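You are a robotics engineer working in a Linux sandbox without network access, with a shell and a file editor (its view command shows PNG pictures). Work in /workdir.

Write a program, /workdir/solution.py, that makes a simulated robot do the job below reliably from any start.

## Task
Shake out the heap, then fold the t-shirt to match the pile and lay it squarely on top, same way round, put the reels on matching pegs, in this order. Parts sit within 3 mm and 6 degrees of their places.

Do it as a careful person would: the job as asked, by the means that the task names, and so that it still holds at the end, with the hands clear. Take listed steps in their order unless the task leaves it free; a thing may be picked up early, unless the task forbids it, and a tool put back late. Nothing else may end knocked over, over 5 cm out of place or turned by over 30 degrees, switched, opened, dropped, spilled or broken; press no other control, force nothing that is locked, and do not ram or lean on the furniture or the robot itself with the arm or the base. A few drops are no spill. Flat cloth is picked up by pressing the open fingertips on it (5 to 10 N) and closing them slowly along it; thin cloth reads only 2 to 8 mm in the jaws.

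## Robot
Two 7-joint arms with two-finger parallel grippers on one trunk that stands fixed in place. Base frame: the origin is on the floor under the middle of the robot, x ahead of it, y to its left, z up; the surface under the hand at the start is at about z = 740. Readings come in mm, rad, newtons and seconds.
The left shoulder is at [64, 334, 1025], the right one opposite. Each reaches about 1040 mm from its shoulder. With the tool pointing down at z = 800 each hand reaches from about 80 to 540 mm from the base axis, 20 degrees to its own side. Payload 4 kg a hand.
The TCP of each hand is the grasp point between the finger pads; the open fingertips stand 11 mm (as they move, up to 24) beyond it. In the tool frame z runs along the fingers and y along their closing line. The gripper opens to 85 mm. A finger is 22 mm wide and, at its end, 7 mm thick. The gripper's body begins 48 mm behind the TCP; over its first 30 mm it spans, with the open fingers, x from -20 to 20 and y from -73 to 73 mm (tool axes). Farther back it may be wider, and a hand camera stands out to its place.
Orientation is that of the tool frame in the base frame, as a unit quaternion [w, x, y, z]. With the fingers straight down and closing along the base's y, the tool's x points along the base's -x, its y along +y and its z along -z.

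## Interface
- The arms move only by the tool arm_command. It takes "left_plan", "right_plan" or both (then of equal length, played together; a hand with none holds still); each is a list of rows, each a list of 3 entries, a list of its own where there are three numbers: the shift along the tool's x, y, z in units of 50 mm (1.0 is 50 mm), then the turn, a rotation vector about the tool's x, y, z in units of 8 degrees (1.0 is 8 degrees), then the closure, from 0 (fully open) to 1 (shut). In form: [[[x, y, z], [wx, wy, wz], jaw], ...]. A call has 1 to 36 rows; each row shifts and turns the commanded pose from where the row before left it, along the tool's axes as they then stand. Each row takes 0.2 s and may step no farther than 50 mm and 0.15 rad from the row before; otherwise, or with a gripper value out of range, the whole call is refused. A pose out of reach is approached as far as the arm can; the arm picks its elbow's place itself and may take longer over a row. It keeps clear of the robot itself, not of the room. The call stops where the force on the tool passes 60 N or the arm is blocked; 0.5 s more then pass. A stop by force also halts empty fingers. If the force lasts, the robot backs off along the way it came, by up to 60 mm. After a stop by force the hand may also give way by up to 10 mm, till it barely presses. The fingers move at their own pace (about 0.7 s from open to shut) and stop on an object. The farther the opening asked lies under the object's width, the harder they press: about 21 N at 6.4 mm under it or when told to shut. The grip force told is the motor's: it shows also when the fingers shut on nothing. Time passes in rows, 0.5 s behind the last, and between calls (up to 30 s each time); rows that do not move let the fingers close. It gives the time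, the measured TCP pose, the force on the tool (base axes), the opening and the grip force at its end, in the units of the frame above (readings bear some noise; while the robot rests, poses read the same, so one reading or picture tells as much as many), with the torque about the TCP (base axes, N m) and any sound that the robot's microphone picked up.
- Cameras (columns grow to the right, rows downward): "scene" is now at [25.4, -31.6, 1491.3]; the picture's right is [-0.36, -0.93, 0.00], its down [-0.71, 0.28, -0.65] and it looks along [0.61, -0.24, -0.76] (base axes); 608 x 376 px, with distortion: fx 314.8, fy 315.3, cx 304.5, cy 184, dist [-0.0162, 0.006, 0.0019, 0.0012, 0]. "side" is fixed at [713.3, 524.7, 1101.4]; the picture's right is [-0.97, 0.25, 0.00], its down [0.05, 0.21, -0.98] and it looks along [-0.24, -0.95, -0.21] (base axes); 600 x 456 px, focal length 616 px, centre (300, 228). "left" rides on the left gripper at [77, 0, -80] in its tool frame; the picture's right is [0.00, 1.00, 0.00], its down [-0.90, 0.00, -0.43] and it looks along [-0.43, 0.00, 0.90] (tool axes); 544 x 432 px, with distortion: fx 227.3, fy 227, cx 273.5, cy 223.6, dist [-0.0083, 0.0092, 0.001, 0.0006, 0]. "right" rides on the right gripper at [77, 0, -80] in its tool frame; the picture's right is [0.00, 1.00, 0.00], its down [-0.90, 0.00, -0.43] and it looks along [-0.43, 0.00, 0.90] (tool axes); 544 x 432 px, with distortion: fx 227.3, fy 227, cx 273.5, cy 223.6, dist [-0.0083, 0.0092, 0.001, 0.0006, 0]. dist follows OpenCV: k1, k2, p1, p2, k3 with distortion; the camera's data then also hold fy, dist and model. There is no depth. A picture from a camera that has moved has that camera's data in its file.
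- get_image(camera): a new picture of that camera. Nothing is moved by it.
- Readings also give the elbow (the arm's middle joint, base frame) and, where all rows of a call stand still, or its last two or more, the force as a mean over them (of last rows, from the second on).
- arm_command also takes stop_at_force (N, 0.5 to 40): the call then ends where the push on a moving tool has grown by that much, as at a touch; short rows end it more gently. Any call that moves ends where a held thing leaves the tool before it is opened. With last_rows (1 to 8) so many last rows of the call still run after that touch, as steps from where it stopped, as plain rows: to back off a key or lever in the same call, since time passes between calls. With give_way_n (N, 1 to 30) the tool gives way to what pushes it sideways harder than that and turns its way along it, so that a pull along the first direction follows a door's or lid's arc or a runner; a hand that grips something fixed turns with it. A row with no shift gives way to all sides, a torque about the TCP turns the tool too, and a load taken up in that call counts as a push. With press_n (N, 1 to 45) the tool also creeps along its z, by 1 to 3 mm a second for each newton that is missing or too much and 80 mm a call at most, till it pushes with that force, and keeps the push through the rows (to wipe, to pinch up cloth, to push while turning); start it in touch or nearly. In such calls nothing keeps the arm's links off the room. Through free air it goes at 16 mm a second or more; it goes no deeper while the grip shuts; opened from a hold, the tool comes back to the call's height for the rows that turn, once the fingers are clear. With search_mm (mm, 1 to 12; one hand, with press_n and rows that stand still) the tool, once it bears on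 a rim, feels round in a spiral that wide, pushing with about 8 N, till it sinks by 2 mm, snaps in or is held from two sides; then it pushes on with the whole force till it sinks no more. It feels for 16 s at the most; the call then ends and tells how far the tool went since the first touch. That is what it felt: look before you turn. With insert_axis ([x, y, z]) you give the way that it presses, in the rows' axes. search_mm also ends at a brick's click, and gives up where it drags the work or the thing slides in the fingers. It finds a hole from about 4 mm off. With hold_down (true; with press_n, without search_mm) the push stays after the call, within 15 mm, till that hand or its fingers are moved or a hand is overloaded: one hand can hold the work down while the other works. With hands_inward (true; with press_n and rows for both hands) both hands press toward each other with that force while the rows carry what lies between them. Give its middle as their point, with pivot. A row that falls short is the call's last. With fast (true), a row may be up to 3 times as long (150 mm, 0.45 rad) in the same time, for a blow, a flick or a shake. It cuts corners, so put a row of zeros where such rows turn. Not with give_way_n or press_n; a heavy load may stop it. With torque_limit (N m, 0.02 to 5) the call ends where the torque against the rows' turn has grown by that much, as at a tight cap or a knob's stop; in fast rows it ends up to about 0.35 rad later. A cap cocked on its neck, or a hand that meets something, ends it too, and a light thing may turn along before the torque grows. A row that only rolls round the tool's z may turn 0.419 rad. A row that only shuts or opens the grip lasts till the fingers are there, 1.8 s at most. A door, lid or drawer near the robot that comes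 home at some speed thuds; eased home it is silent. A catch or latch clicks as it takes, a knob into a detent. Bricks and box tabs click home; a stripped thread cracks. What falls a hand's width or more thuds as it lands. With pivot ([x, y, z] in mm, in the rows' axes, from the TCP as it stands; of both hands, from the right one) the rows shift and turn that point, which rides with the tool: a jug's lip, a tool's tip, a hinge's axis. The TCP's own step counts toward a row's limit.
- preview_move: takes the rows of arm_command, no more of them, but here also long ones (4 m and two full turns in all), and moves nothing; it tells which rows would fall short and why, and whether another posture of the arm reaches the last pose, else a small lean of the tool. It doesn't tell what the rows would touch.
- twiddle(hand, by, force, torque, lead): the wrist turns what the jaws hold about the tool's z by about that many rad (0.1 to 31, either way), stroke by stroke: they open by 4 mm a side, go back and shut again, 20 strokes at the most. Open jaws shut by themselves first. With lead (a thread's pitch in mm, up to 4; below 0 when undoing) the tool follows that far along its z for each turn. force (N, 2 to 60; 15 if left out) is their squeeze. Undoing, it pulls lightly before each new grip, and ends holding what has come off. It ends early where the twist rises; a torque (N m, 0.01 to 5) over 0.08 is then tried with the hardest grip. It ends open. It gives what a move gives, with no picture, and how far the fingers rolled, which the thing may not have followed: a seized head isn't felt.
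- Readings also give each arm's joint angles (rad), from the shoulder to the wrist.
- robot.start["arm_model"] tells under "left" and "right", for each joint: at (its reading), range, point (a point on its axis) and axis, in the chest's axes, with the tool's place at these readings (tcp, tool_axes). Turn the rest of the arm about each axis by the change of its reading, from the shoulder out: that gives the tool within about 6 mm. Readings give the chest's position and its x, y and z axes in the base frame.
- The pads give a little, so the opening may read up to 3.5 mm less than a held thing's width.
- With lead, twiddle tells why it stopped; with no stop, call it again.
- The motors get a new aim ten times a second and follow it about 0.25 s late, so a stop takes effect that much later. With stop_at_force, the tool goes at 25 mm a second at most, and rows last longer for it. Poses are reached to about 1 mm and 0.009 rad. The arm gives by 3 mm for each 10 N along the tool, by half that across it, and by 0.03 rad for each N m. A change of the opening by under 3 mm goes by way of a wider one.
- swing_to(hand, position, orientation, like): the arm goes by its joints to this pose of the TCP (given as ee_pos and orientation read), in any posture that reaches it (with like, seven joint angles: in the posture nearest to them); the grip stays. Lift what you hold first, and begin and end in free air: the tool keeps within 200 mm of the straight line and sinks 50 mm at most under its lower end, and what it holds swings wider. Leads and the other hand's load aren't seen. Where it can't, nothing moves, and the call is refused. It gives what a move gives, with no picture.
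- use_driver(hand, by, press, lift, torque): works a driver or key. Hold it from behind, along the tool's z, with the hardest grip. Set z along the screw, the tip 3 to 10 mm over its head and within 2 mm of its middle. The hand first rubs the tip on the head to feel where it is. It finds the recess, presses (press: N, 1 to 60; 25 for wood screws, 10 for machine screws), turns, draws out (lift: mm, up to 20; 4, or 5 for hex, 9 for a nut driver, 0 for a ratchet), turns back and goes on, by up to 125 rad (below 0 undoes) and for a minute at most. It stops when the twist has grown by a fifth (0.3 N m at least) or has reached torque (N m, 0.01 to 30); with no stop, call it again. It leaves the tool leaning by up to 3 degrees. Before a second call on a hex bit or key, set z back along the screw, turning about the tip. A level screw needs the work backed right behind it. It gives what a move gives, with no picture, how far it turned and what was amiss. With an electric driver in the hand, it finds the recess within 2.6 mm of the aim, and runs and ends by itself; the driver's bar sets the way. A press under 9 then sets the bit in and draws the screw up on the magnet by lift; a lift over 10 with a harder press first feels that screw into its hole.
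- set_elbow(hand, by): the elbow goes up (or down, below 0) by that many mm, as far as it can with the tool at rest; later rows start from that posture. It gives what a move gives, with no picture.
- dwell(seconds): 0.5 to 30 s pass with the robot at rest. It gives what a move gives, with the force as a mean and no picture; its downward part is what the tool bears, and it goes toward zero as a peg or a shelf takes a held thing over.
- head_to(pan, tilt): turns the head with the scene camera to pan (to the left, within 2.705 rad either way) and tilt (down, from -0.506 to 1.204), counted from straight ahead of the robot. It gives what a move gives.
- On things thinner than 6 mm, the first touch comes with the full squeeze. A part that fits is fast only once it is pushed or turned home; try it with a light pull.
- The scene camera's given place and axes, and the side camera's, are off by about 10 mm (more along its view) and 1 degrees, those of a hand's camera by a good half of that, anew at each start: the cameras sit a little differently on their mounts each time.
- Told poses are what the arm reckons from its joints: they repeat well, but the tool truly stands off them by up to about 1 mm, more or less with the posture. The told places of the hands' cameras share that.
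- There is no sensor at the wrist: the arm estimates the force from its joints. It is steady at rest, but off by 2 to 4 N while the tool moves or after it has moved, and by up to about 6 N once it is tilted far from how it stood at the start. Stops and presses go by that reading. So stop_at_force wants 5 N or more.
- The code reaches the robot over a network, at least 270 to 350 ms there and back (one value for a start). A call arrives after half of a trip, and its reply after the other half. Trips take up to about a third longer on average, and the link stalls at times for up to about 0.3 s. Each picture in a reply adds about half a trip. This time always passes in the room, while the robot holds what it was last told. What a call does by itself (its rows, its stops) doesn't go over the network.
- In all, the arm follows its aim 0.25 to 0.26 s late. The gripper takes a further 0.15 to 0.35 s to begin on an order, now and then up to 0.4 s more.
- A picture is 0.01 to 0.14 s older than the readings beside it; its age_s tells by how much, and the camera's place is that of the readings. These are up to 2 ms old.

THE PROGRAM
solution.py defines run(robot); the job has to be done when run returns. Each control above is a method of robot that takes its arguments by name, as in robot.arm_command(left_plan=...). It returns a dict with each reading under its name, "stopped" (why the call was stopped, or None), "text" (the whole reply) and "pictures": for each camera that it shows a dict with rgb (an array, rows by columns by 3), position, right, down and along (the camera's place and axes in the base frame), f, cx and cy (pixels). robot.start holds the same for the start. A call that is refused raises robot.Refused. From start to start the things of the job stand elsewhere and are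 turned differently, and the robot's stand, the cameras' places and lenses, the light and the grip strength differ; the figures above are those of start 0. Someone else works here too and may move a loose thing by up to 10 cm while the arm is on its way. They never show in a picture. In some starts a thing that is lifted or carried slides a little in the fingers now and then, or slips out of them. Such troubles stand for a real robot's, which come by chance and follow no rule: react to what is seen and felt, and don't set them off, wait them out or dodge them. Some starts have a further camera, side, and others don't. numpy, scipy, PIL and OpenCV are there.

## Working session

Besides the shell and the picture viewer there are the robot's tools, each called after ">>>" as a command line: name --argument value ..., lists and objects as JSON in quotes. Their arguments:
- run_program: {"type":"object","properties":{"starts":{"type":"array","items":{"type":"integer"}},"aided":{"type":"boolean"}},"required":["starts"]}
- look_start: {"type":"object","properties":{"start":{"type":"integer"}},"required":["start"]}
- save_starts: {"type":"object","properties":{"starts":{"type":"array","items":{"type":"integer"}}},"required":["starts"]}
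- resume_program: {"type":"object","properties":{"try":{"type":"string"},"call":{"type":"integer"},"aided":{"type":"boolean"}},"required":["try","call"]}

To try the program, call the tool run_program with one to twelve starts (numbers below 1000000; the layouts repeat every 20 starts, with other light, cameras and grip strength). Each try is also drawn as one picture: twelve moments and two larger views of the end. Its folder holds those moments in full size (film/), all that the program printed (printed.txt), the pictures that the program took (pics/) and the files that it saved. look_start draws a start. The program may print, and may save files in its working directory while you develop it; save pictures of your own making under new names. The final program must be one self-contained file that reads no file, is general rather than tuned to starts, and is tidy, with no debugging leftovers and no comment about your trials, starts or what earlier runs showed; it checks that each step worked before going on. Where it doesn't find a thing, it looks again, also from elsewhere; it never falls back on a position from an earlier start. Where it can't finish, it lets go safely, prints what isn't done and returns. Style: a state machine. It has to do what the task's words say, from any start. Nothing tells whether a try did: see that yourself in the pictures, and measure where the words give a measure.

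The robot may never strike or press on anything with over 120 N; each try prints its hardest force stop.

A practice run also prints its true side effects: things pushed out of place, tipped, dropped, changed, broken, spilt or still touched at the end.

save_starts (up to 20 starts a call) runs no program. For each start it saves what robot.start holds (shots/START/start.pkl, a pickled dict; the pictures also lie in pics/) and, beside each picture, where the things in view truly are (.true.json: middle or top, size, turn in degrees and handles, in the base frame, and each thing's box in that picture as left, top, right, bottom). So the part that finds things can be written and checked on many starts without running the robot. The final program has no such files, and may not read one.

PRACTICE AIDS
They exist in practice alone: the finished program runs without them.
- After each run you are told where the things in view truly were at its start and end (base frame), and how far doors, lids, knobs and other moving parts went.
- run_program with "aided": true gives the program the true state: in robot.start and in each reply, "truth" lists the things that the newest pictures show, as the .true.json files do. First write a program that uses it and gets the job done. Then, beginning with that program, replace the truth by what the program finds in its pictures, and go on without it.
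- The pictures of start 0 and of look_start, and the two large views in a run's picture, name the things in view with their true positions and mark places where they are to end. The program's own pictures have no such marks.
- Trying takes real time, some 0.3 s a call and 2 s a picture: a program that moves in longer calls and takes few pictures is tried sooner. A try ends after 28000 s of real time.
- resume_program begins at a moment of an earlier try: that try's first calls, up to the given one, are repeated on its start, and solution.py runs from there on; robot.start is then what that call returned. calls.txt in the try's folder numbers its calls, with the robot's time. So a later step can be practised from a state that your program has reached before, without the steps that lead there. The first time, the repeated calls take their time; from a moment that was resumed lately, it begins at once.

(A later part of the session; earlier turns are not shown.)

>>> run_program --starts '[0,1,2,3,4,5,6,7,8,9,10,11]' --aided true

```text
start 0: the program ran to its end; ended at 178 s after 82 calls; force stops 0; side effects: none; picture: runs/008_start0/film.png
truly, at the start (base frame, mm): mended teal t-shirt middle [557.0, -112.0, 773.0], its own corners (two of the hem, then the upper outer ends) [[459.0, -138.0, 742.0], [550.0, -150.0, 742.0], [630.0, -179.0, 743.0], [516.0, -44.0, 744.0]], the middle of its top edge [659.0, -78.0, 749.0], 22% lying open; blue darning wool reel middle [502.0, -425.0, 758.0], turned -102.0 degrees; green darning wool reel middle [568.0, -550.0, 758.0], turned -92.0 degrees; orange darning wool reel middle [568.0, -418.0, 758.0], turned -93.0 degrees; purple darning wool reel middle [633.0, -549.0, 758.0], turned -72.0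 degrees; red darning wool reel middle [646.0, -410.0, 758.0], turned -92.0 degrees; yellow darning wool reel middle [625.0, -487.0, 758.0], turned -106.0 degrees
truly, at the end (base frame, mm): mended teal t-shirt middle [434.0, -89.0, 745.0], its own corners (two of the hem, then the upper outer ends) [[250.0, -240.0, 742.0], [235.0, 11.0, 756.0], [475.0, 40.0, 741.0], [565.0, -237.0, 759.0]], the middle of its top edge [608.0, -66.0, 742.0], 90% lying open; blue darning wool reel middle [502.0, -425.0, 758.0], turned -102.0 degrees; green darning wool reel middle [568.0, -550.0, 758.0], turned -92.0 degrees; orange darning wool reel middle [568.0, -418.0, 758.0], turned -93.0 degrees; purple darning wool reel middle [633.0, -549.0, 758.0], turned -72.0 degrees; red darning wool reel middle [646.0, -410.0, 758.0], turned -92.0 degrees; yellow darning wool reel middle [625.0, -487.0, 758.0], turned -106.0 degrees; folded teal t-shirt middle [426.0, 275.0, 770.0], turned -67.0 degrees; folded teal t-shirt middle [428.0, 285.0, 750.0], turned -70.0 degrees; orange grip ring middle [568.0, 562.0, 750.0], turned -90.0 degrees

start 1: the program ran to its end; ended at 157 s after 69 calls; force stops 0; side effects: none; picture: runs/008_start1/film.png
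truly, at the start (base frame, mm): mended teal t-shirt middle [563.0, -127.0, 773.0], its own corners (two of the hem, then the upper outer ends) [[661.0, -102.0, 742.0], [570.0, -90.0, 742.0], [490.0, -60.0, 743.0], [604.0, -196.0, 744.0]], the middle of its top edge [461.0, -161.0, 749.0], 22% lying open; blue darning wool reel middle [424.0, -401.0, 758.0], turned -63.0 degrees; green darning wool reel middle [495.0, -527.0, 758.0], turned -101.0 degrees; orange darning wool reel middle [495.0, -420.0, 758.0], turned -69.0 degrees; purple darning wool reel middle [686.0, -569.0, 758.0], turned -106.0 degrees; red darning wool reel middle [559.0, -434.0, 758.0], turned -112.0 degrees; yellow darning wool reel middle [638.0, -421.0, 758.0], turned -108.0 degrees; folded teal t-shirt middle [437.0, 274.0, 770.0], turned -86.0 degrees; folded teal t-shirt middle [443.0, 280.0, 750.0], turned -89.0 degrees
truly, at the end (base frame, mm): mended teal t-shirt middle [458.0, -113.0, 744.0], its own corners (two of the hem, then the upper outer ends) [[652.0, 21.0, 751.0], [646.0, -242.0, 742.0], [370.0, -254.0, 741.0], [378.0, 25.0, 741.0]], the middle of its top edge [280.0, -113.0, 742.0], 93% lying open; blue darning wool reel middle [424.0, -401.0, 758.0], turned -63.0 degrees; green darning wool reel middle [495.0, -527.0, 758.0], turned -101.0 degrees; orange darning wool reel middle [495.0, -420.0, 758.0], turned -69.0 degrees; purple darning wool reel middle [686.0, -569.0, 758.0], turned -106.0 degrees; red darning wool reel middle [559.0, -434.0, 758.0], turned -112.0 degrees; yellow darning wool reel middle [638.0, -421.0, 758.0], turned -108.0 degrees; folded teal t-shirt middle [437.0, 274.0, 770.0], turned -86.0 degrees; folded teal t-shirt middle [443.0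, 280.0, 750.0], turned -89.0 degrees

start 2: the program ran to its end; ended at 182 s after 82 calls; force stops 0; side effects: none; picture: runs/008_start2/film.png
truly, at the start (base frame, mm): mended teal t-shirt middle [563.0, -127.0, 773.0], its own corners (two of the hem, then the upper outer ends) [[661.0, -102.0, 742.0], [570.0, -90.0, 742.0], [490.0, -60.0, 743.0], [604.0, -196.0, 744.0]], the middle of its top edge [461.0, -161.0, 749.0], 22% lying open; blue darning wool reel middle [505.0, -396.0, 758.0], turned -80.0 degrees; green darning wool reel middle [512.0, -489.0, 758.0], turned -51.0 degrees; orange darning wool reel middle [569.0, -403.0, 758.0], turned -104.0 degrees; purple darning wool reel middle [656.0, -566.0, 758.0], turned -67.0 degrees; red darning wool reel middle [633.0, -426.0, 758.0], turned -87.0 degrees; yellow darning wool reel middle [724.0, -553.0, 758.0], turned -88.0 degrees
truly, at the end (base frame, mm): mended teal t-shirt middle [458.0, -117.0, 744.0], its own corners (two of the hem, then the upper outer ends) [[651.0, 20.0, 753.0], [651.0, -240.0, 747.0], [366.0, -233.0, 741.0], [354.0, 12.0, 741.0]], the middle of its top edge [282.0, -127.0, 742.0], 91% lying open; blue darning wool reel middle [505.0, -396.0, 758.0], turned -80.0 degrees; green darning wool reel middle [512.0, -489.0, 758.0], turned -51.0 degrees; orange darning wool reel middle [569.0, -403.0, 758.0], turned -104.0 degrees; purple darning wool reel middle [656.0, -566.0, 758.0], turned -67.0 degrees; red darning wool reel middle [633.0, -426.0, 758.0], turned -87.0 degrees; yellow darning wool reel middle [724.0, -553.0, 758.0], turned -88.0 degrees; black pressure disc middle [485.0, 565.0, 747.0], turned -90.0 degrees; folded teal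 t-shirt middle [545.0, 290.0, 770.0], turned -93.0 degrees; folded teal t-shirt middle [551.0, 295.0, 750.0], turned -96.0 degrees; orange grip ring middle [568.0, 562.0, 750.0], turned -90.0 degrees; dark green screw cap middle [620.0, 630.0, 762.0], turned -90.0 degrees

start 3: the program ran to its end; ended at 154 s after 69 calls; force stops 0; side effects: none; picture: runs/008_start3/film.png
truly, at the start (base frame, mm): mended teal t-shirt middle [557.0, -112.0, 773.0], its own corners (two of the hem, then the upper outer ends) [[459.0, -138.0, 742.0], [550.0, -150.0, 742.0], [630.0, -179.0, 743.0], [516.0, -44.0, 744.0]], the middle of its top edge [659.0, -78.0, 749.0], 22% lying open; blue darning wool reel middle [469.0, -415.0, 758.0], turned -122.0 degrees; green darning wool reel middle [522.0, -476.0, 758.0], turned -91.0 degrees; orange darning wool reel middle [540.0, -415.0, 758.0], turned -123.0 degrees; purple darning wool reel middle [663.0, -536.0, 758.0], turned -98.0 degrees; red darning wool reel middle [620.0, -413.0, 758.0], turned -96.0 degrees; yellow darning wool reel middle [736.0, -554.0, 758.0], turned -70.0 degrees; folded teal t-shirt middle [496.0, 260.0, 770.0], turned -97.0 degrees; folded teal t-shirt middle [501.0, 265.0, 750.0], turned -100.0 degrees
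truly, at the end (base frame, mm): mended teal t-shirt middle [476.0, -4.0, 755.0], its own corners (two of the hem, then the upper outer ends) [[406.0, 61.0, 742.0], [252.0, 13.0, 750.0], [550.0, -6.0, 789.0], [511.0, -78.0, 745.0]], the middle of its top edge [598.0, 45.0, 743.0], 37% lying open; blue darning wool reel middle [469.0, -415.0, 758.0], turned -122.0 degrees; green darning wool reel middle [522.0, -476.0, 758.0], turned -91.0 degrees; orange darning wool reel middle [540.0, -415.0, 758.0], turned -123.0 degrees; purple darning wool reel middle [663.0, -536.0, 758.0], turned -98.0 degrees; red darning wool reel middle [620.0, -413.0, 758.0], turned -96.0 degrees; yellow darning wool reel middle [736.0, -554.0, 758.0], turned -70.0 degrees; folded teal t-shirt middle [496.0, 260.0, 770.0], turned -97.0 degrees; folded teal t-shirt middle [501.0, 265.0, 750.0], turned -100.0 degrees

start 4: the program ran to its end; ended at 174 s after 82 calls; force stops 0; side effects: none; picture: runs/008_start4/film.png
truly, at the start (base frame, mm): mended teal t-shirt middle [557.0, -112.0, 773.0], its own corners (two of the hem, then the upper outer ends) [[459.0, -138.0, 742.0], [550.0, -150.0, 742.0], [630.0, -179.0, 743.0], [516.0, -44.0, 744.0]], the middle of its top edge [659.0, -78.0, 749.0], 22% lying open; blue darning wool reel middle [435.0, -399.0, 758.0], turned -110.0 degrees; green darning wool reel middle [541.0, -550.0, 758.0], turned -61.0 degrees; orange darning wool reel middle [542.0, -403.0, 758.0], turned -71.0 degrees; purple darning wool reel middle [635.0, -544.0, 758.0], turned -111.0 degrees; red darning wool reel middle [630.0, -415.0, 758.0], turned -103.0 degrees; yellow darning wool reel middle [588.0, -480.0, 758.0],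 turned -77.0 degrees
truly, at the end (base frame, mm): mended teal t-shirt middle [470.0, 14.0, 757.0], its own corners (two of the hem, then the upper outer ends) [[390.0, -14.0, 742.0], [248.0, 13.0, 751.0], [521.0, 84.0, 741.0], [504.0, -52.0, 742.0]], the middle of its top edge [622.0, 59.0, 758.0], 41% lying open; blue darning wool reel middle [435.0, -399.0, 758.0], turned -110.0 degrees; green darning wool reel middle [541.0, -550.0, 758.0], turned -61.0 degrees; orange darning wool reel middle [542.0, -403.0, 758.0], turned -71.0 degrees; purple darning wool reel middle [635.0, -544.0, 758.0], turned -111.0 degrees; red darning wool reel middle [630.0, -415.0, 758.0], turned -103.0 degrees; yellow darning wool reel middle [588.0, -480.0, 758.0], turned -77.0 degrees; folded teal t-shirt middle [436.0, 281.0, 770.0], turned -88.0 degrees; folded teal t-shirt middle [442.0, 286.0, 750.0], turned -91.0 degrees; black pressure disc middle [485.0, 565.0, 747.0], turned -90.0 degrees; orange grip ring middle [568.0, 562.0, 750.0], turned -90.0 degrees

start 5: the program ran to its end; ended at 188 s after 82 calls; force stops 0; side effects: none; picture: runs/008_start5/film.png
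truly, at the start (base frame, mm): mended teal t-shirt middle [563.0, -128.0, 773.0], its own corners (two of the hem, then the upper outer ends) [[661.0, -102.0, 742.0], [570.0, -90.0, 742.0], [490.0, -61.0, 743.0], [604.0, -196.0, 744.0]], the middle of its top edge [461.0, -162.0, 749.0], 22% lying open; blue darning wool reel middle [465.0, -398.0, 758.0], turned -69.0 degrees; green darning wool reel middle [581.0, -541.0, 758.0], turned -63.0 degrees; orange darning wool reel middle [586.0, -430.0, 758.0], turned -92.0 degrees; purple darning wool reel middle [682.0, -566.0, 758.0], turned -113.0 degrees; red darning wool reel middle [641.0, -408.0, 758.0], turned -80.0 degrees; yellow darning wool reel middle [532.0, -436.0, 758.0], turned -102.0 degrees
truly, at the end (base frame, mm): mended teal t-shirt middle [481.0, -153.0, 747.0], its own corners (two of the hem, then the upper outer ends) [[674.0, -34.0, 766.0], [663.0, -247.0, 742.0], [386.0, -355.0, 742.0], [434.0, 4.0, 746.0]], the middle of its top edge [301.0, -141.0, 742.0], 81% lying open; blue darning wool reel middle [465.0, -398.0, 758.0], turned -69.0 degrees; green darning wool reel middle [581.0, -541.0, 758.0], turned -63.0 degrees; orange darning wool reel middle [586.0, -430.0, 758.0], turned -92.0 degrees; purple darning wool reel middle [682.0, -566.0, 758.0], turned -113.0 degrees; red darning wool reel middle [641.0, -408.0, 758.0], turned -80.0 degrees; yellow darning wool reel middle [532.0, -436.0, 758.0], turned -102.0 degrees; black pressure disc middle [485.0, 565.0, 747.0], turned -90.0 degrees; orange grip ring middle [568.0, 562.0, 750.0], turned -90.0 degrees; folded teal t-shirt middle [644.0, 299.0, 770.0], turned -61.0 degrees; folded teal t-shirt middle [645.0, 307.0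, 750.0], turned -64.0 degrees; dark green screw cap middle [620.0, 630.0, 762.0], turned -90.0 degrees

start 6: the program ran to its end; ended at 154 s after 69 calls; force stops 0; side effects: none; picture: runs/008_start6/film.png
truly, at the start (base frame, mm): mended teal t-shirt middle [563.0, -128.0, 773.0], its own corners (two of the hem, then the upper outer ends) [[661.0, -102.0, 742.0], [570.0, -90.0, 742.0], [490.0, -61.0, 743.0], [604.0, -196.0, 744.0]], the middle of its top edge [461.0, -162.0, 749.0], 22% lying open; blue darning wool reel middle [440.0, -404.0, 758.0], turned -66.0 degrees; green darning wool reel middle [575.0, -545.0, 758.0], turned -113.0 degrees; orange darning wool reel middle [502.0, -404.0, 758.0], turned -103.0 degrees; purple darning wool reel middle [482.0, -475.0, 758.0], turned -124.0 degrees; red darning wool reel middle [587.0, -408.0, 758.0], turned -84.0 degrees; yellow darning wool reel middle [643.0, -520.0, 758.0], turned -84.0 degrees
truly, at the end (base frame, mm): mended teal t-shirt middle [453.0, -120.0, 745.0], its own corners (two of the hem, then the upper outer ends) [[644.0, 28.0, 744.0], [657.0, -244.0, 743.0], [381.0, -253.0, 741.0], [368.0, 23.0, 741.0]], the middle of its top edge [276.0, -132.0, 742.0], 92% lying open; blue darning wool reel middle [440.0, -404.0, 758.0], turned -66.0 degrees; green darning wool reel middle [575.0, -545.0, 758.0], turned -113.0 degrees; orange darning wool reel middle [502.0, -404.0, 758.0], turned -103.0 degrees; purple darning wool reel middle [482.0, -475.0, 758.0], turned -124.0 degrees; red darning wool reel middle [587.0, -408.0, 758.0], turned -84.0 degrees; yellow darning wool reel middle [643.0, -520.0, 758.0], turned -84.0 degrees; folded teal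 t-shirt middle [423.0, 274.0, 770.0], turned -72.0 degrees; folded teal t-shirt middle [426.0, 284.0, 750.0], turned -74.0 degrees; black pressure disc middle [485.0, 565.0, 747.0], turned -90.0 degrees; orange grip ring middle [568.0, 562.0, 750.0], turned -90.0 degrees; dark green screw cap middle [620.0, 630.0, 762.0], turned -90.0 degrees

start 7: the program ran to its end; ended at 156 s after 69 calls; force stops 0; side effects: none; picture: runs/008_start7/film.png
truly, at the start (base frame, mm): mended teal t-shirt middle [563.0, -127.0, 773.0], its own corners (two of the hem, then the upper outer ends) [[661.0, -102.0, 742.0], [570.0, -90.0, 742.0], [490.0, -60.0, 743.0], [604.0, -196.0, 744.0]], the middle of its top edge [461.0, -161.0, 749.0], 22% lying open; blue darning wool reel middle [495.0, -404.0, 758.0], turned -85.0 degrees; green darning wool reel middle [542.0, -533.0, 758.0], turned -97.0 degrees; orange darning wool reel middle [570.0, -417.0, 758.0], turned -95.0 degrees; purple darning wool reel middle [666.0, -541.0, 758.0], turned -105.0 degrees; red darning wool reel middle [649.0, -427.0, 758.0], turned -93.0 degrees; yellow darning wool reel middle [601.0, -512.0, 758.0], turned -112.0 degrees; folded teal t-shirt middle [441.0, 268.0, 770.0], turned -120.0 degrees; folded teal t-shirt middle [443.0, 272.0, 750.0], turned -122.0 degrees
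truly, at the end (base frame, mm): mended teal t-shirt middle [451.0, -114.0, 744.0], its own corners (two of the hem, then the upper outer ends) [[647.0, 21.0, 751.0], [647.0, -241.0, 752.0], [379.0, -250.0, 741.0], [360.0, 36.0, 741.0]], the middle of its top edge [273.0, -119.0, 742.0], 92% lying open; blue darning wool reel middle [495.0, -404.0, 758.0], turned -85.0 degrees; green darning wool reel middle [542.0, -533.0, 758.0], turned -97.0 degrees; orange darning wool reel middle [570.0, -417.0, 758.0], turned -95.0 degrees; purple darning wool reel middle [666.0, -541.0, 758.0], turned -105.0 degrees; red darning wool reel middle [649.0, -427.0, 758.0], turned -93.0 degrees; yellow darning wool reel middle [601.0, -512.0, 758.0], turned -112.0 degrees; folded teal t-shirt middle [441.0, 268.0, 770.0], turned -120.0 degrees; folded teal t-shirt middle [443.0, 272.0, 750.0], turned -122.0 degrees

start 8: the program ran to its end; ended at 188 s after 82 calls; force stops 1, the hardest at 60 N; side effects: none; picture: runs/008_start8/film.png
truly, at the start (base frame, mm): mended teal t-shirt middle [563.0, -127.0, 773.0], its own corners (two of the hem, then the upper outer ends) [[661.0, -102.0, 742.0], [570.0, -90.0, 742.0], [490.0, -60.0, 743.0], [604.0, -196.0, 744.0]], the middle of its top edge [461.0, -161.0, 749.0], 22% lying open; blue darning wool reel middle [460.0, -423.0, 758.0], turned -73.0 degrees; green darning wool reel middle [516.0, -399.0, 758.0], turned -95.0 degrees; orange darning wool reel middle [578.0, -407.0, 758.0], turned -92.0 degrees; purple darning wool reel middle [564.0, -532.0, 758.0], turned -123.0 degrees; red darning wool reel middle [639.0, -405.0, 758.0], turned -104.0 degrees; yellow darning wool reel middle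 [760.0, -544.0, 758.0], turned -85.0 degrees
truly, at the end (base frame, mm): mended teal t-shirt middle [457.0, -100.0, 744.0], its own corners (two of the hem, then the upper outer ends) [[647.0, 13.0, 762.0], [653.0, -236.0, 751.0], [360.0, -255.0, 741.0], [385.0, 33.0, 741.0]], the middle of its top edge [280.0, -93.0, 742.0], 93% lying open; blue darning wool reel middle [460.0, -423.0, 758.0], turned -73.0 degrees; green darning wool reel middle [516.0, -399.0, 758.0], turned -95.0 degrees; orange darning wool reel middle [578.0, -407.0, 758.0], turned -92.0 degrees; purple darning wool reel middle [564.0, -532.0, 758.0], turned -123.0 degrees; red darning wool reel middle [639.0, -405.0, 758.0], turned -104.0 degrees; yellow darning wool reel middle [760.0, -544.0, 758.0], turned -85.0 degrees; folded teal t-shirt middle [667.0, 368.0, 770.0], turned -105.0 degrees; folded teal t-shirt middle [671.0, 371.0, 750.0], turned -107.0 degrees

start 9: the program ran to its end; ended at 162 s after 69 calls; force stops 0; side effects: none; picture: runs/008_start9/film.png
truly, at the start (base frame, mm): mended teal t-shirt middle [563.0, -128.0, 773.0], its own corners (two of the hem, then the upper outer ends) [[661.0, -102.0, 742.0], [570.0, -90.0, 742.0], [490.0, -61.0, 743.0], [604.0, -196.0, 744.0]], the middle of its top edge [461.0, -162.0, 749.0], 22% lying open; blue darning wool reel middle [473.0, -409.0, 758.0], turned -95.0 degrees; green darning wool reel middle [520.0, -510.0, 758.0], turned -89.0 degrees; orange darning wool reel middle [572.0, -421.0, 758.0], turned -58.0 degrees; purple darning wool reel middle [619.0, -545.0, 758.0], turned -95.0 degrees; red darning wool reel middle [648.0, -401.0, 758.0], turned -101.0 degrees; yellow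 darning wool reel middle [685.0, -537.0, 758.0], turned -98.0 degrees
truly, at the end (base frame, mm): mended teal t-shirt middle [335.0, -264.0, 755.0], its own corners (two of the hem, then the upper outer ends) [[485.0, -216.0, 753.0], [411.0, -156.0, 748.0], [312.0, -244.0, 776.0], [403.0, -279.0, 741.0]], the middle of its top edge [320.0, -393.0, 754.0], 33% lying open; blue darning wool reel middle [473.0, -409.0, 758.0], turned -95.0 degrees; green darning wool reel middle [520.0, -510.0, 758.0], turned -89.0 degrees; orange darning wool reel middle [572.0, -421.0, 758.0], turned -58.0 degrees; purple darning wool reel middle [619.0, -545.0, 758.0], turned -95.0 degrees; red darning wool reel middle [648.0, -401.0, 758.0], turned -101.0 degrees; yellow darning wool reel middle [685.0, -537.0, 758.0], turned -98.0 degrees; black pressure disc middle [485.0, 565.0, 747.0], turned -90.0 degrees; folded teal t-shirt middle [556.0, 352.0, 770.0], turned -66.0 degrees; folded teal t-shirt middle [558.0, 363.0, 750.0], turned -69.0 degrees; orange grip ring middle [568.0, 562.0, 750.0], turned -90.0 degrees; dark green screw cap middle [620.0, 630.0, 762.0], turned -90.0 degrees

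start 10: the program ran to its end; ended at 234 s after 106 calls; force stops 0; side effects: none; picture: runs/008_start10/film.png
truly, at the start (base frame, mm): mended teal t-shirt middle [557.0, -112.0, 773.0], its own corners (two of the hem, then the upper outer ends) [[459.0, -138.0, 742.0], [550.0, -150.0, 742.0], [630.0, -179.0, 743.0], [516.0, -44.0, 744.0]], the middle of its top edge [659.0, -78.0, 749.0], 22% lying open; blue darning wool reel middle [502.0, -425.0, 758.0], turned -65.0 degrees; green darning wool reel middle [510.0, -515.0, 758.0], turned -91.0 degrees; orange darning wool reel middle [583.0, -423.0, 758.0], turned -100.0 degrees; purple darning wool reel middle [613.0, -542.0, 758.0], turned -89.0 degrees; red darning wool reel middle [636.0, -418.0, 758.0], turned -90.0 degrees; yellow darning wool reel middle [608.0, -488.0, 758.0], turned -84.0 degrees; folded teal t-shirt middle [441.0, 283.0, 770.0], turned -85.0 degrees; folded teal t-shirt middle [447.0, 290.0, 750.0], turned -88.0 degrees
truly, at the end (base frame, mm): mended teal t-shirt middle [455.0, 149.0, 765.0], its own corners (two of the hem, then the upper outer ends) [[447.0, 21.0, 750.0], [329.0, 115.0, 752.0], [428.0, 183.0, 754.0], [485.0, 193.0, 792.0]], the middle of its top edge [524.0, 263.0, 785.0], 32% lying open; blue darning wool reel middle [502.0, -425.0, 758.0], turned -65.0 degrees; green darning wool reel middle [510.0, -515.0, 758.0], turned -91.0 degrees; orange darning wool reel middle [583.0, -423.0, 758.0], turned -100.0 degrees; purple darning wool reel middle [613.0, -542.0, 758.0], turned -89.0 degrees; red darning wool reel middle [636.0, -418.0, 758.0], turned -90.0 degrees; yellow darning wool reel middle [608.0, -488.0, 758.0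], turned -84.0 degrees; folded teal t-shirt middle [441.0, 283.0, 770.0], turned -85.0 degrees; folded teal t-shirt middle [447.0, 290.0, 750.0], turned -88.0 degrees; black pressure disc middle [485.0, 565.0, 747.0], turned -90.0 degrees; green punch barrel middle [515.0, 670.0, 810.0], turned -90.0 degrees; orange grip ring middle [568.0, 562.0, 750.0], turned -90.0 degrees; dark green screw cap middle [620.0, 630.0, 762.0], turned -90.0 degrees

start 11: the program ran to its end; ended at 178 s after 82 calls; force stops 0; side effects: none; picture: runs/008_start11/film.png
truly, at the start (base frame, mm): mended teal t-shirt middle [557.0, -112.0, 773.0], its own corners (two of the hem, then the upper outer ends) [[459.0, -138.0, 742.0], [550.0, -150.0, 742.0], [630.0, -179.0, 743.0], [516.0, -44.0, 744.0]], the middle of its top edge [659.0, -78.0, 749.0], 22% lying open; blue darning wool reel middle [440.0, -406.0, 758.0], turned -105.0 degrees; green darning wool reel middle [510.0, -530.0, 758.0], turned -108.0 degrees; orange darning wool reel middle [536.0, -396.0, 758.0], turned -101.0 degrees; purple darning wool reel middle [562.0, -472.0, 758.0], turned -85.0 degrees; red darning wool reel middle [645.0, -401.0, 758.0], turned -103.0 degrees; yellow darning wool reel middle [657.0, -530.0, 758.0], turned -98.0 degrees
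truly, at the end (base frame, mm): mended teal t-shirt middle [442.0, -106.0, 745.0], its own corners (two of the hem, then the upper outer ends) [[248.0, -242.0, 753.0], [253.0, 25.0, 750.0], [506.0, 56.0, 741.0], [552.0, -266.0, 759.0]], the middle of its top edge [620.0, -107.0, 743.0], 91% lying open; blue darning wool reel middle [440.0, -406.0, 758.0], turned -105.0 degrees; green darning wool reel middle [510.0, -530.0, 758.0], turned -108.0 degrees; orange darning wool reel middle [536.0, -396.0, 758.0], turned -101.0 degrees; purple darning wool reel middle [562.0, -472.0, 758.0], turned -85.0 degrees; red darning wool reel middle [645.0, -401.0, 758.0], turned -103.0 degrees; yellow darning wool reel middle [657.0, -530.0, 758.0], turned -98.0 degrees; folded teal t-shirt middle [556.0, 329.0, 770.0], turned -110.0 degrees; folded teal t-shirt middle [559.0, 332.0, 750.0], turned -112.0 degrees
```

```bash
cd /workdir; python3 dev/show.py v/a.png ortho:170:760:-420:200:2.1 6 runs/008_start{0..11}/p*_right_diag.pkl runs/008_start{0..11}/p*_right_hem0.pkl runs/008_start{0..11}/p*_right_hem1.pkl 2>&1 | tail -1; ls runs/008_start*/p*_right_{sleeves,hem1,diag,hem0}.pkl | wc -l; ls runs/008_start10
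```

```text
FileNotFoundError: [Errno 2] No such file or directory: 'runs/008_start10/p*_right_hem1.pkl'
41
calls.txt
film
film.png
log.txt
p01_right_c0.pkl
p02_right_c1.pkl
p03_right_c2.pkl
p04_right_c3.pkl
p05_right_heap.pkl
p06_right_pile.pkl
p07_right_strip1.pkl
p08_right_strip2.pkl
p09_right_diag.pkl
p10_scene_hem0hang.pkl
p11_right_hem0.pkl
p12_scene_side0held.pkl
p13_right_side0.pkl
p14_scene_side1held.pkl
p15_right_side1.pkl
p16_scene_halfheld.pkl
p17_right_half.pkl
p18_scene_carry.pkl
p19_scene_carry2.pkl
p20_scene_carry3.pkl
p21_left_end.pkl
p22_scene_end.pkl
pics
printed.txt
solution.py
```

```bash
cd /workdir; for s in {0..11}; do tail -3 runs/008_start$s/log.txt | grep -o "t=.* R[0-9]*" | tail -1; done; python3 dev/show.py v/a.png ortho:170:760:-420:200:2.1 6 $(ls runs/008_start{0..11}/p*_right_{diag,sleeves,hem0,hem1}.pkl 2>/dev/null| sort -V | head -21);  python3 dev/show.py v/b.png ortho:170:760:-420:200:2.1 6 $(ls runs/008_start{0..11}/p*_right_{diag,sleeves,hem0,hem1}.pkl 2>/dev/null| sort -V | tail -20)
```

```text
t=177.3 R2515
t=156.4 R2162
t=180.9 R2612
t=152.9 R2172
t=173.8 R2409
t=187.5 R3351
t=152.9 R2132
t=154.9 R2420
t=187.2 R2663
t=161.5 R2438
t=233.4 R3046
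t=177.7 R2397
```

View /workdir/v/a.png

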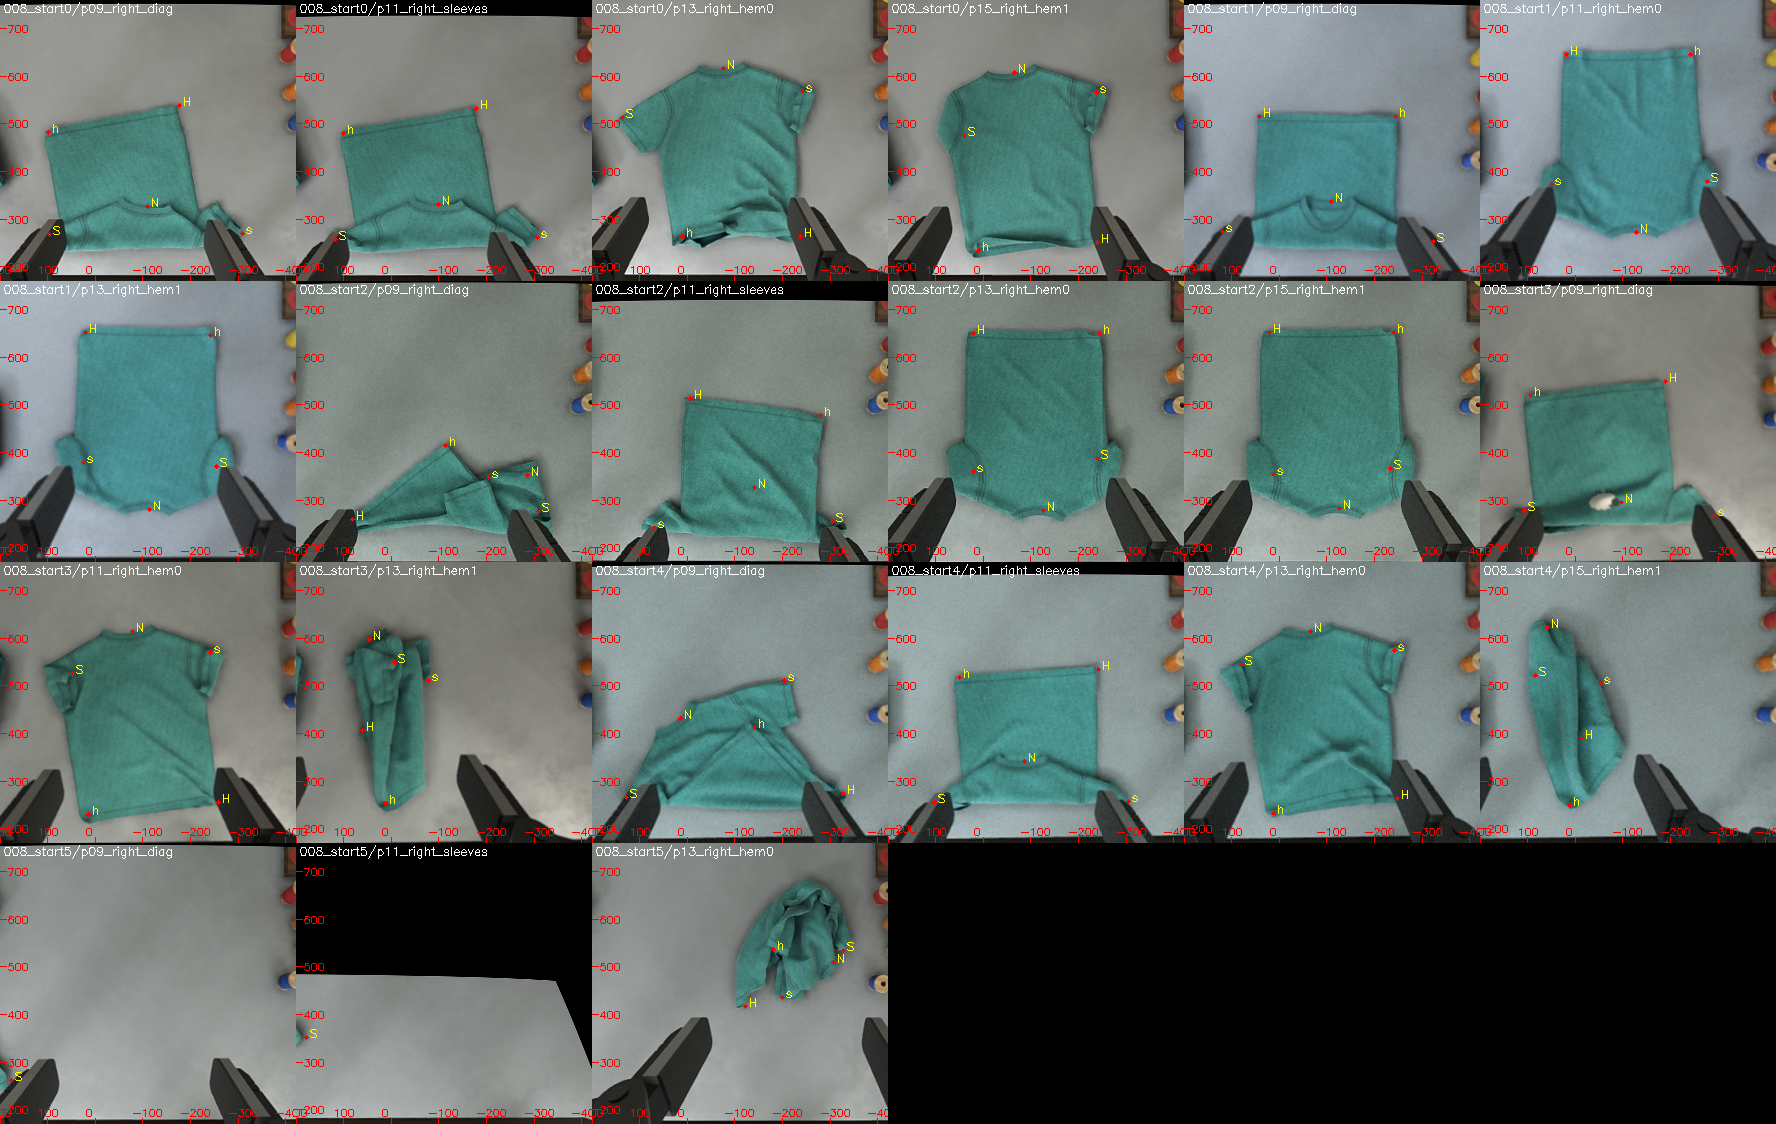

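View /workdir/v/b.png

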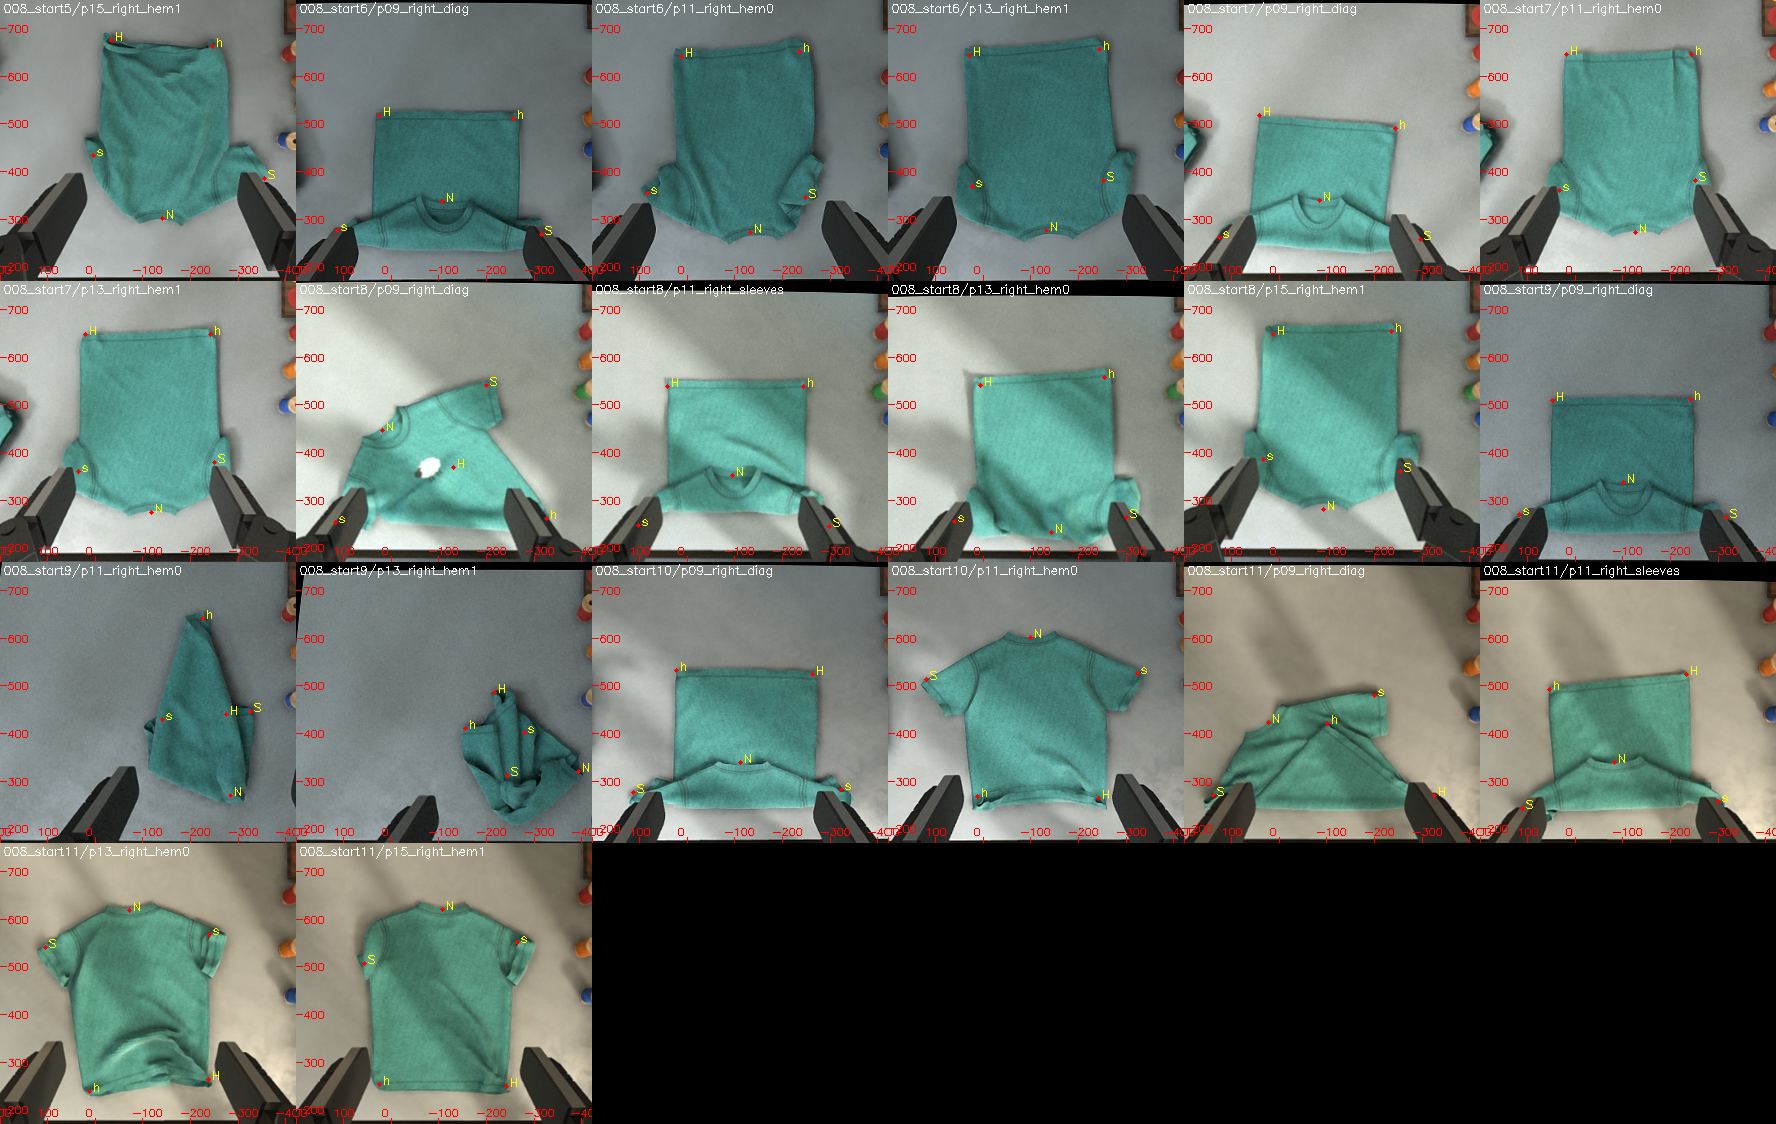

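```bash
cd /workdir; python3 dev/show.py v/a.png crop 4 runs/008_start10/p{12,13,14,15,16,17,18,19,20,21}*.pkl runs/008_start{1,10}/p10*.pkl; sed -n '/FLAT/,$p' runs/008_start10/log.txt | cut -c1-215
```

```text
FLAT 0.9 444.19140018690143 274.76171494587817 268.57773548825674
side variant 1
plan 0.5 [{'l': [-4, 0, 3], 'r': [0, 0, 3]}, {'l': [6, -35, 3], 'r': [2, -35, 3]}]
#57 t=125.3 R1673 pinch<<module> l:280,-246,781 w36.4 F-2,0,0 r:503,-314,779 w36.4 F-1,1,2  | 266,-242,763 267,13,758 513,120,745 526,-324,746 601,-99,742 o0.9 z765
#58 t=127.3 R1709 pinch<<module> l:280,-246,767 w36.7 F-2,0,1 stopped in row 3 (left hand): F by as much as was asked; the c | 268,-244,759 267,13,758 513,120,745 526,-324,746 601,-99,742 o0.91 z765
#59 t=129.1 R1743 pinch<<module> r:503,-314,766 w36.0 F-1,-1,3 stopped in row 3 (right hand): F by as much as was asked; the  | 268,-244,759 267,13,758 513,120,745 526,-323,748 601,-99,742 o0.9 z765
#60 t=130.9 R1786 pinch<<module> l:280,-246,769 w2.5 F-1,0,2 r:503,-314,767 w2.5 F0,0,3  | 267,-247,761 277,14,758 515,115,746 522,-314,749 599,-109,742 o0.91 z763
#61 t=134.6 R1890 <module><_run_code l:268,-154,772 w2.5 F-1,-3,2 r:490,-62,773 w2.5 F0,-1,-1  | 258,-160,764 274,15,758 515,115,746 510,-72,759 599,-109,742 o0.69 z768
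#62 p12_scene_side0held.pkl
#63 t=136.8 R1948 set_opening<release l:268,-154,772 w30.2 F-1,-2,3 r:490,-63,773 w30.2 F0,-2,0  | 257,-171,773 274,17,757 515,116,746 498,-68,770 599,-106,742 o0.7 z774
#64 t=139.2 R1986 release<<module> l:267,-133,922 w30.2 F0,-2,2 r:488,-41,923 w30.2 F1,-1,-2  | 251,-147,770 273,35,757 512,130,745 496,-35,758 598,-87,742 o0.69 z780
#65 t=142.1 R1990 look<<module> l:331,430,1004 w30.2 F0,0,0  | 251,-147,770 273,35,757 512,130,745 496,-35,758 598,-87,742 o0.69 z780
#66 t=144.2 R1993 look<<module> r:413,-107,1037 w85.3 F-1,-1,-1  | 251,-147,770 273,35,757 512,130,745 496,-35,758 598,-87,742 o0.69 z780
#67 p13_right_side0.pkl
side variant 2
plan 1.8 [{'l': [1, -16, -87], 'r': [0, -8, 93]}, {'l': [-6, 35, -87], 'r': [-2, 45, 93]}]
#68 t=148.4 R2009 pinch<<module> l:292,39,778 w36.4 F0,0,1 r:490,116,780 w36.4 F0,0,1  | 251,-147,770 272,36,753 512,130,745 496,-35,758 598,-87,742 o0.69 z780
#69 t=150.2 R2039 pinch<<module> l:293,39,767 w36.4 F0,-2,1 stopped in row 3 (left hand): F by as much as was asked; the c | 251,-147,770 274,36,742 512,130,745 496,-35,758 598,-87,742 o0.69 z780
#70 t=152.2 R2080 pinch<<module> r:491,115,767 w36.4 F-1,-1,1 stopped in row 3 (right hand): F by as much as was asked; the  | 251,-147,770 274,36,743 514,131,740 496,-35,758 598,-87,742 o0.69 z780
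#71 t=154.9 R2135 pinch<<module> l:293,39,768 w3.2 F0,-2,-2 r:490,115,768 w4.0 F-1,0,2  | 250,-149,770 285,36,743 496,130,740 491,-32,758 596,-81,742 o0.68 z780
#72 t=158.7 R2242 <module><_run_code l:301,-107,779 w3.2 F3,0,-1 r:504,-166,778 w4.0 F-2,1,4  | 249,-149,767 312,-72,782 512,-132,771 492,-70,763 593,-79,742 o0.38 z782
#73 p14_scene_side1held.pkl
#74 t=160.7 R2302 set_opening<release l:301,-106,779 w30.2 F1,0,-2 r:504,-165,778 w29.9 F-1,2,3  | 249,-148,765 317,-66,780 526,-134,769 492,-67,763 594,-79,742 o0.39 z780
#75 t=162.3 R2337 release<<module> l:302,-124,780 w30.2 F0,2,-3 r:501,-169,780 w29.9 F-1,0,0 stopped in row 3 (right hand): the arm was blocked (upper arm on something outside); the c | 249,-148,765 316,-60,780 522,
#76 t=165.4 R2398 look<<module> l:329,429,1004 w30.2 F1,-2,0  | 249,-148,766 319,-22,755 523,-139,771 492,-66,763 594,-79,742 o0.41 z780
#77 t=168.7 R2445 look<<module> r:413,-107,1038 w85.3 F-1,1,1  | 249,-148,765 319,-22,754 523,-136,770 492,-66,763 594,-79,742 o0.41 z780
#78 p15_right_side1.pkl
plan 7.8 [{'r': [0, 4, -87], 'l': [1, -16, 93]}, {'r': [-7, 0, -87], 'l': [-4, -21, 93]}]
#79 t=173.6 R2455 pinch<<module> l:615,-28,789 w44.3 F-1,-2,0 r:622,-160,790 w44.3 F1,2,0  | 249,-148,765 319,-22,754 523,-136,770 492,-66,763 594,-79,742 o0.41 z780
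#80 t=175.9 R2484 pinch<<module> r:622,-161,763 w44.3 F-1,-1,2 stopped in row 3 (right hand): F by as much as was asked; the  | 249,-148,765 319,-22,754 523,-136,770 492,-66,763 594,-79,742 o0.41 z780
#81 t=178.4 R2519 pinch<<module> l:615,-28,764 w44.3 F1,-2,0 stopped in row 3 (left hand): F by as much as was asked; the c | 249,-148,765 319,-22,754 523,-137,770 493,-66,763 594,-79,742 o0.41 z780
#82 t=180.4 R2546 pinch<<module> l:614,-29,766 w0.0 F0,-2,1 r:621,-160,765 w0.0 F0,-1,3  | 249,-148,765 319,-22,754 523,-136,770 492,-66,763 595,-80,742 o0.41 z780
#83 t=184.0 R2571 <module><_run_code l:269,-43,787 w0.0 F0,-2,1 r:277,-177,788 w0.0 F0,2,2  | 249,-147,762 318,-22,753 523,-136,770 492,-66,763 595,-80,742 o0.41 z780
#84 p16_scene_halfheld.pkl
#85 t=186.2 R2619 set_opening<release l:269,-43,787 w33.8 F0,-1,1 r:277,-177,788 w33.8 F1,2,2  | 246,-148,759 320,-22,754 523,-136,770 492,-66,763 595,-80,742 o0.41 z778
#86 t=188.3 R2666 release<<module> l:244,-44,938 w33.8 F0,-2,-1 r:253,-178,939 w33.8 F0,1,1  | 245,-148,760 310,-12,752 523,-136,770 492,-66,763 595,-80,742 o0.41 z778
#87 t=191.1 R2672 look<<module> l:331,430,1004 w33.8 F1,-1,-1  | 245,-148,760 310,-12,752 523,-136,770 492,-66,763 595,-80,742 o0.41 z778
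#88 t=192.9 R2675 look<<module> r:313,-110,967 w85.3 F1,-2,1  | 245,-148,760 310,-12,752 523,-136,770 492,-66,763 595,-80,742 o0.41 z778
#89 p17_right_half.pkl
{'name': 'mended teal t-shirt', 'centre': [421.0, -107.0, 750.0], 'corners': [[248.0, -46.0, 742.0], [232.0, -179.0, 752.0], [609.0, -129.0, 742.0], [599.0, -39.0, 744.0]], 'top_z': 778.0, 'own_corners': [[245.0, -1
carry variant 1 {'name': 'folded teal t-shirt', 'centre': [441.0, 283.0, 770.0], 'size': [180.0, 199.0, 20.0], 'yaw': -85.0, 'tilt': 0, 'foot_top_z': [760.0, 781.0]}
plan 15.3 [{'r': [0, 0, -87], 'l': [1, -24, 93]}, {'r': [-5, 28, -85], 'l': [-30, -3, 95]}]
#90 t=197.6 R2685 pinch<<module> l:595,-19,806 w60.1 F0,-1,0 r:601,-151,810 w60.1 F1,0,-1  | 245,-148,760 310,-12,752 523,-136,770 492,-66,763 595,-80,742 o0.41 z778
#91 t=200.8 R2719 pinch<<module> r:600,-149,764 w60.5 F-1,0,2 stopped in row 3 (right hand): F by as much as was asked; the  | 245,-148,760 310,-12,752 523,-137,770 492,-66,763 595,-79,742 o0.42 z778
#92 t=203.9 R2775 pinch<<module> l:594,-19,762 w60.1 F0,-1,1 stopped in row 3 (left hand): F by as much as was asked; the c | 245,-148,760 310,-12,752 523,-137,770 492,-66,763 595,-79,742 o0.42 z778
#93 t=206.9 R2823 pinch<<module> l:592,-20,766 w0.0 F-3,0,6 r:601,-148,768 w2.2 F-1,1,5  | 269,-156,756 332,-19,752 552,-135,769 518,-66,762 621,-77,742 o0.42 z781
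#94 t=208.3 R2845 <module><_run_code l:578,-25,815 w0.0 F1,-3,4 r:586,-148,817 w2.2 F1,2,4 stopped in row 3 (left hand): the held thing left the tool; the commanded pose is now the  | 269,-156,756 335,-18,752 534,-1
#95 p18_scene_carry.pkl
#96 t=211.8 R2919 <module><_run_code l:406,345,992 w0.0 F-1,-1,0 r:412,213,987 w2.2 F-1,-1,-2  | 447,24,747 303,76,751 398,183,762 402,205,830 419,251,890 o0.24 z970
#97 p19_scene_carry2.pkl
#98 t=215.1 R2977 <module><_run_code l:596,357,810 w0.0 F-1,-1,1 r:598,225,812 w2.2 F0,0,1  | 447,21,750 328,112,753 428,183,755 484,204,793 528,262,786 o0.31 z820
#99 p20_scene_carry3.pkl
#100 t=217.4 R3017 set_opening<release l:596,357,810 w49.7 F0,-1,1 r:598,225,812 w50.4 F0,0,0  | 447,21,750 329,115,752 428,183,754 485,193,792 524,263,785 o0.32 z810
#101 t=221.4 R3025 release<<module> l:610,358,899 w49.7 F1,0,1 r:611,226,950 w50.4 F-1,0,0  left hand out of reach, approached as far as the arm can: row 4 (row 4: joint 6 at its end (1 is at the shoulder); short by
#102 t=227.5 R3036 rest<<module> r:331,-430,1004 w50.4 F0,-1,0  | 447,21,750 329,115,752 428,183,754 485,193,792 524,263,785 o0.32 z810
#103 t=231.3 R3041 <module><_run_code l:407,283,993 w85.3 F0,0,-2  | 447,21,750 329,115,752 428,183,754 485,193,792 524,263,785 o0.32 z810
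#104 p21_left_end.pkl
{'name': 'mended teal t-shirt', 'centre': [455.0, 149.0, 765.0], 'corners': [[328.0, 82.0, 751.0], [483.0, 9.0, 745.0], [598.0, 245.0, 747.0], [475.0, 273.0, 783.0]], 'top_z': 810.0, 'own_corners': [[447.0, 21.0, 75
#105 t=233.4 R3046 rest<<module> l:330,430,1004 w85.3 F0,-2,0  | 447,21,750 329,115,752 428,183,754 485,193,792 524,263,785 o0.32 z810
#106 p22_scene_end.pkl
```

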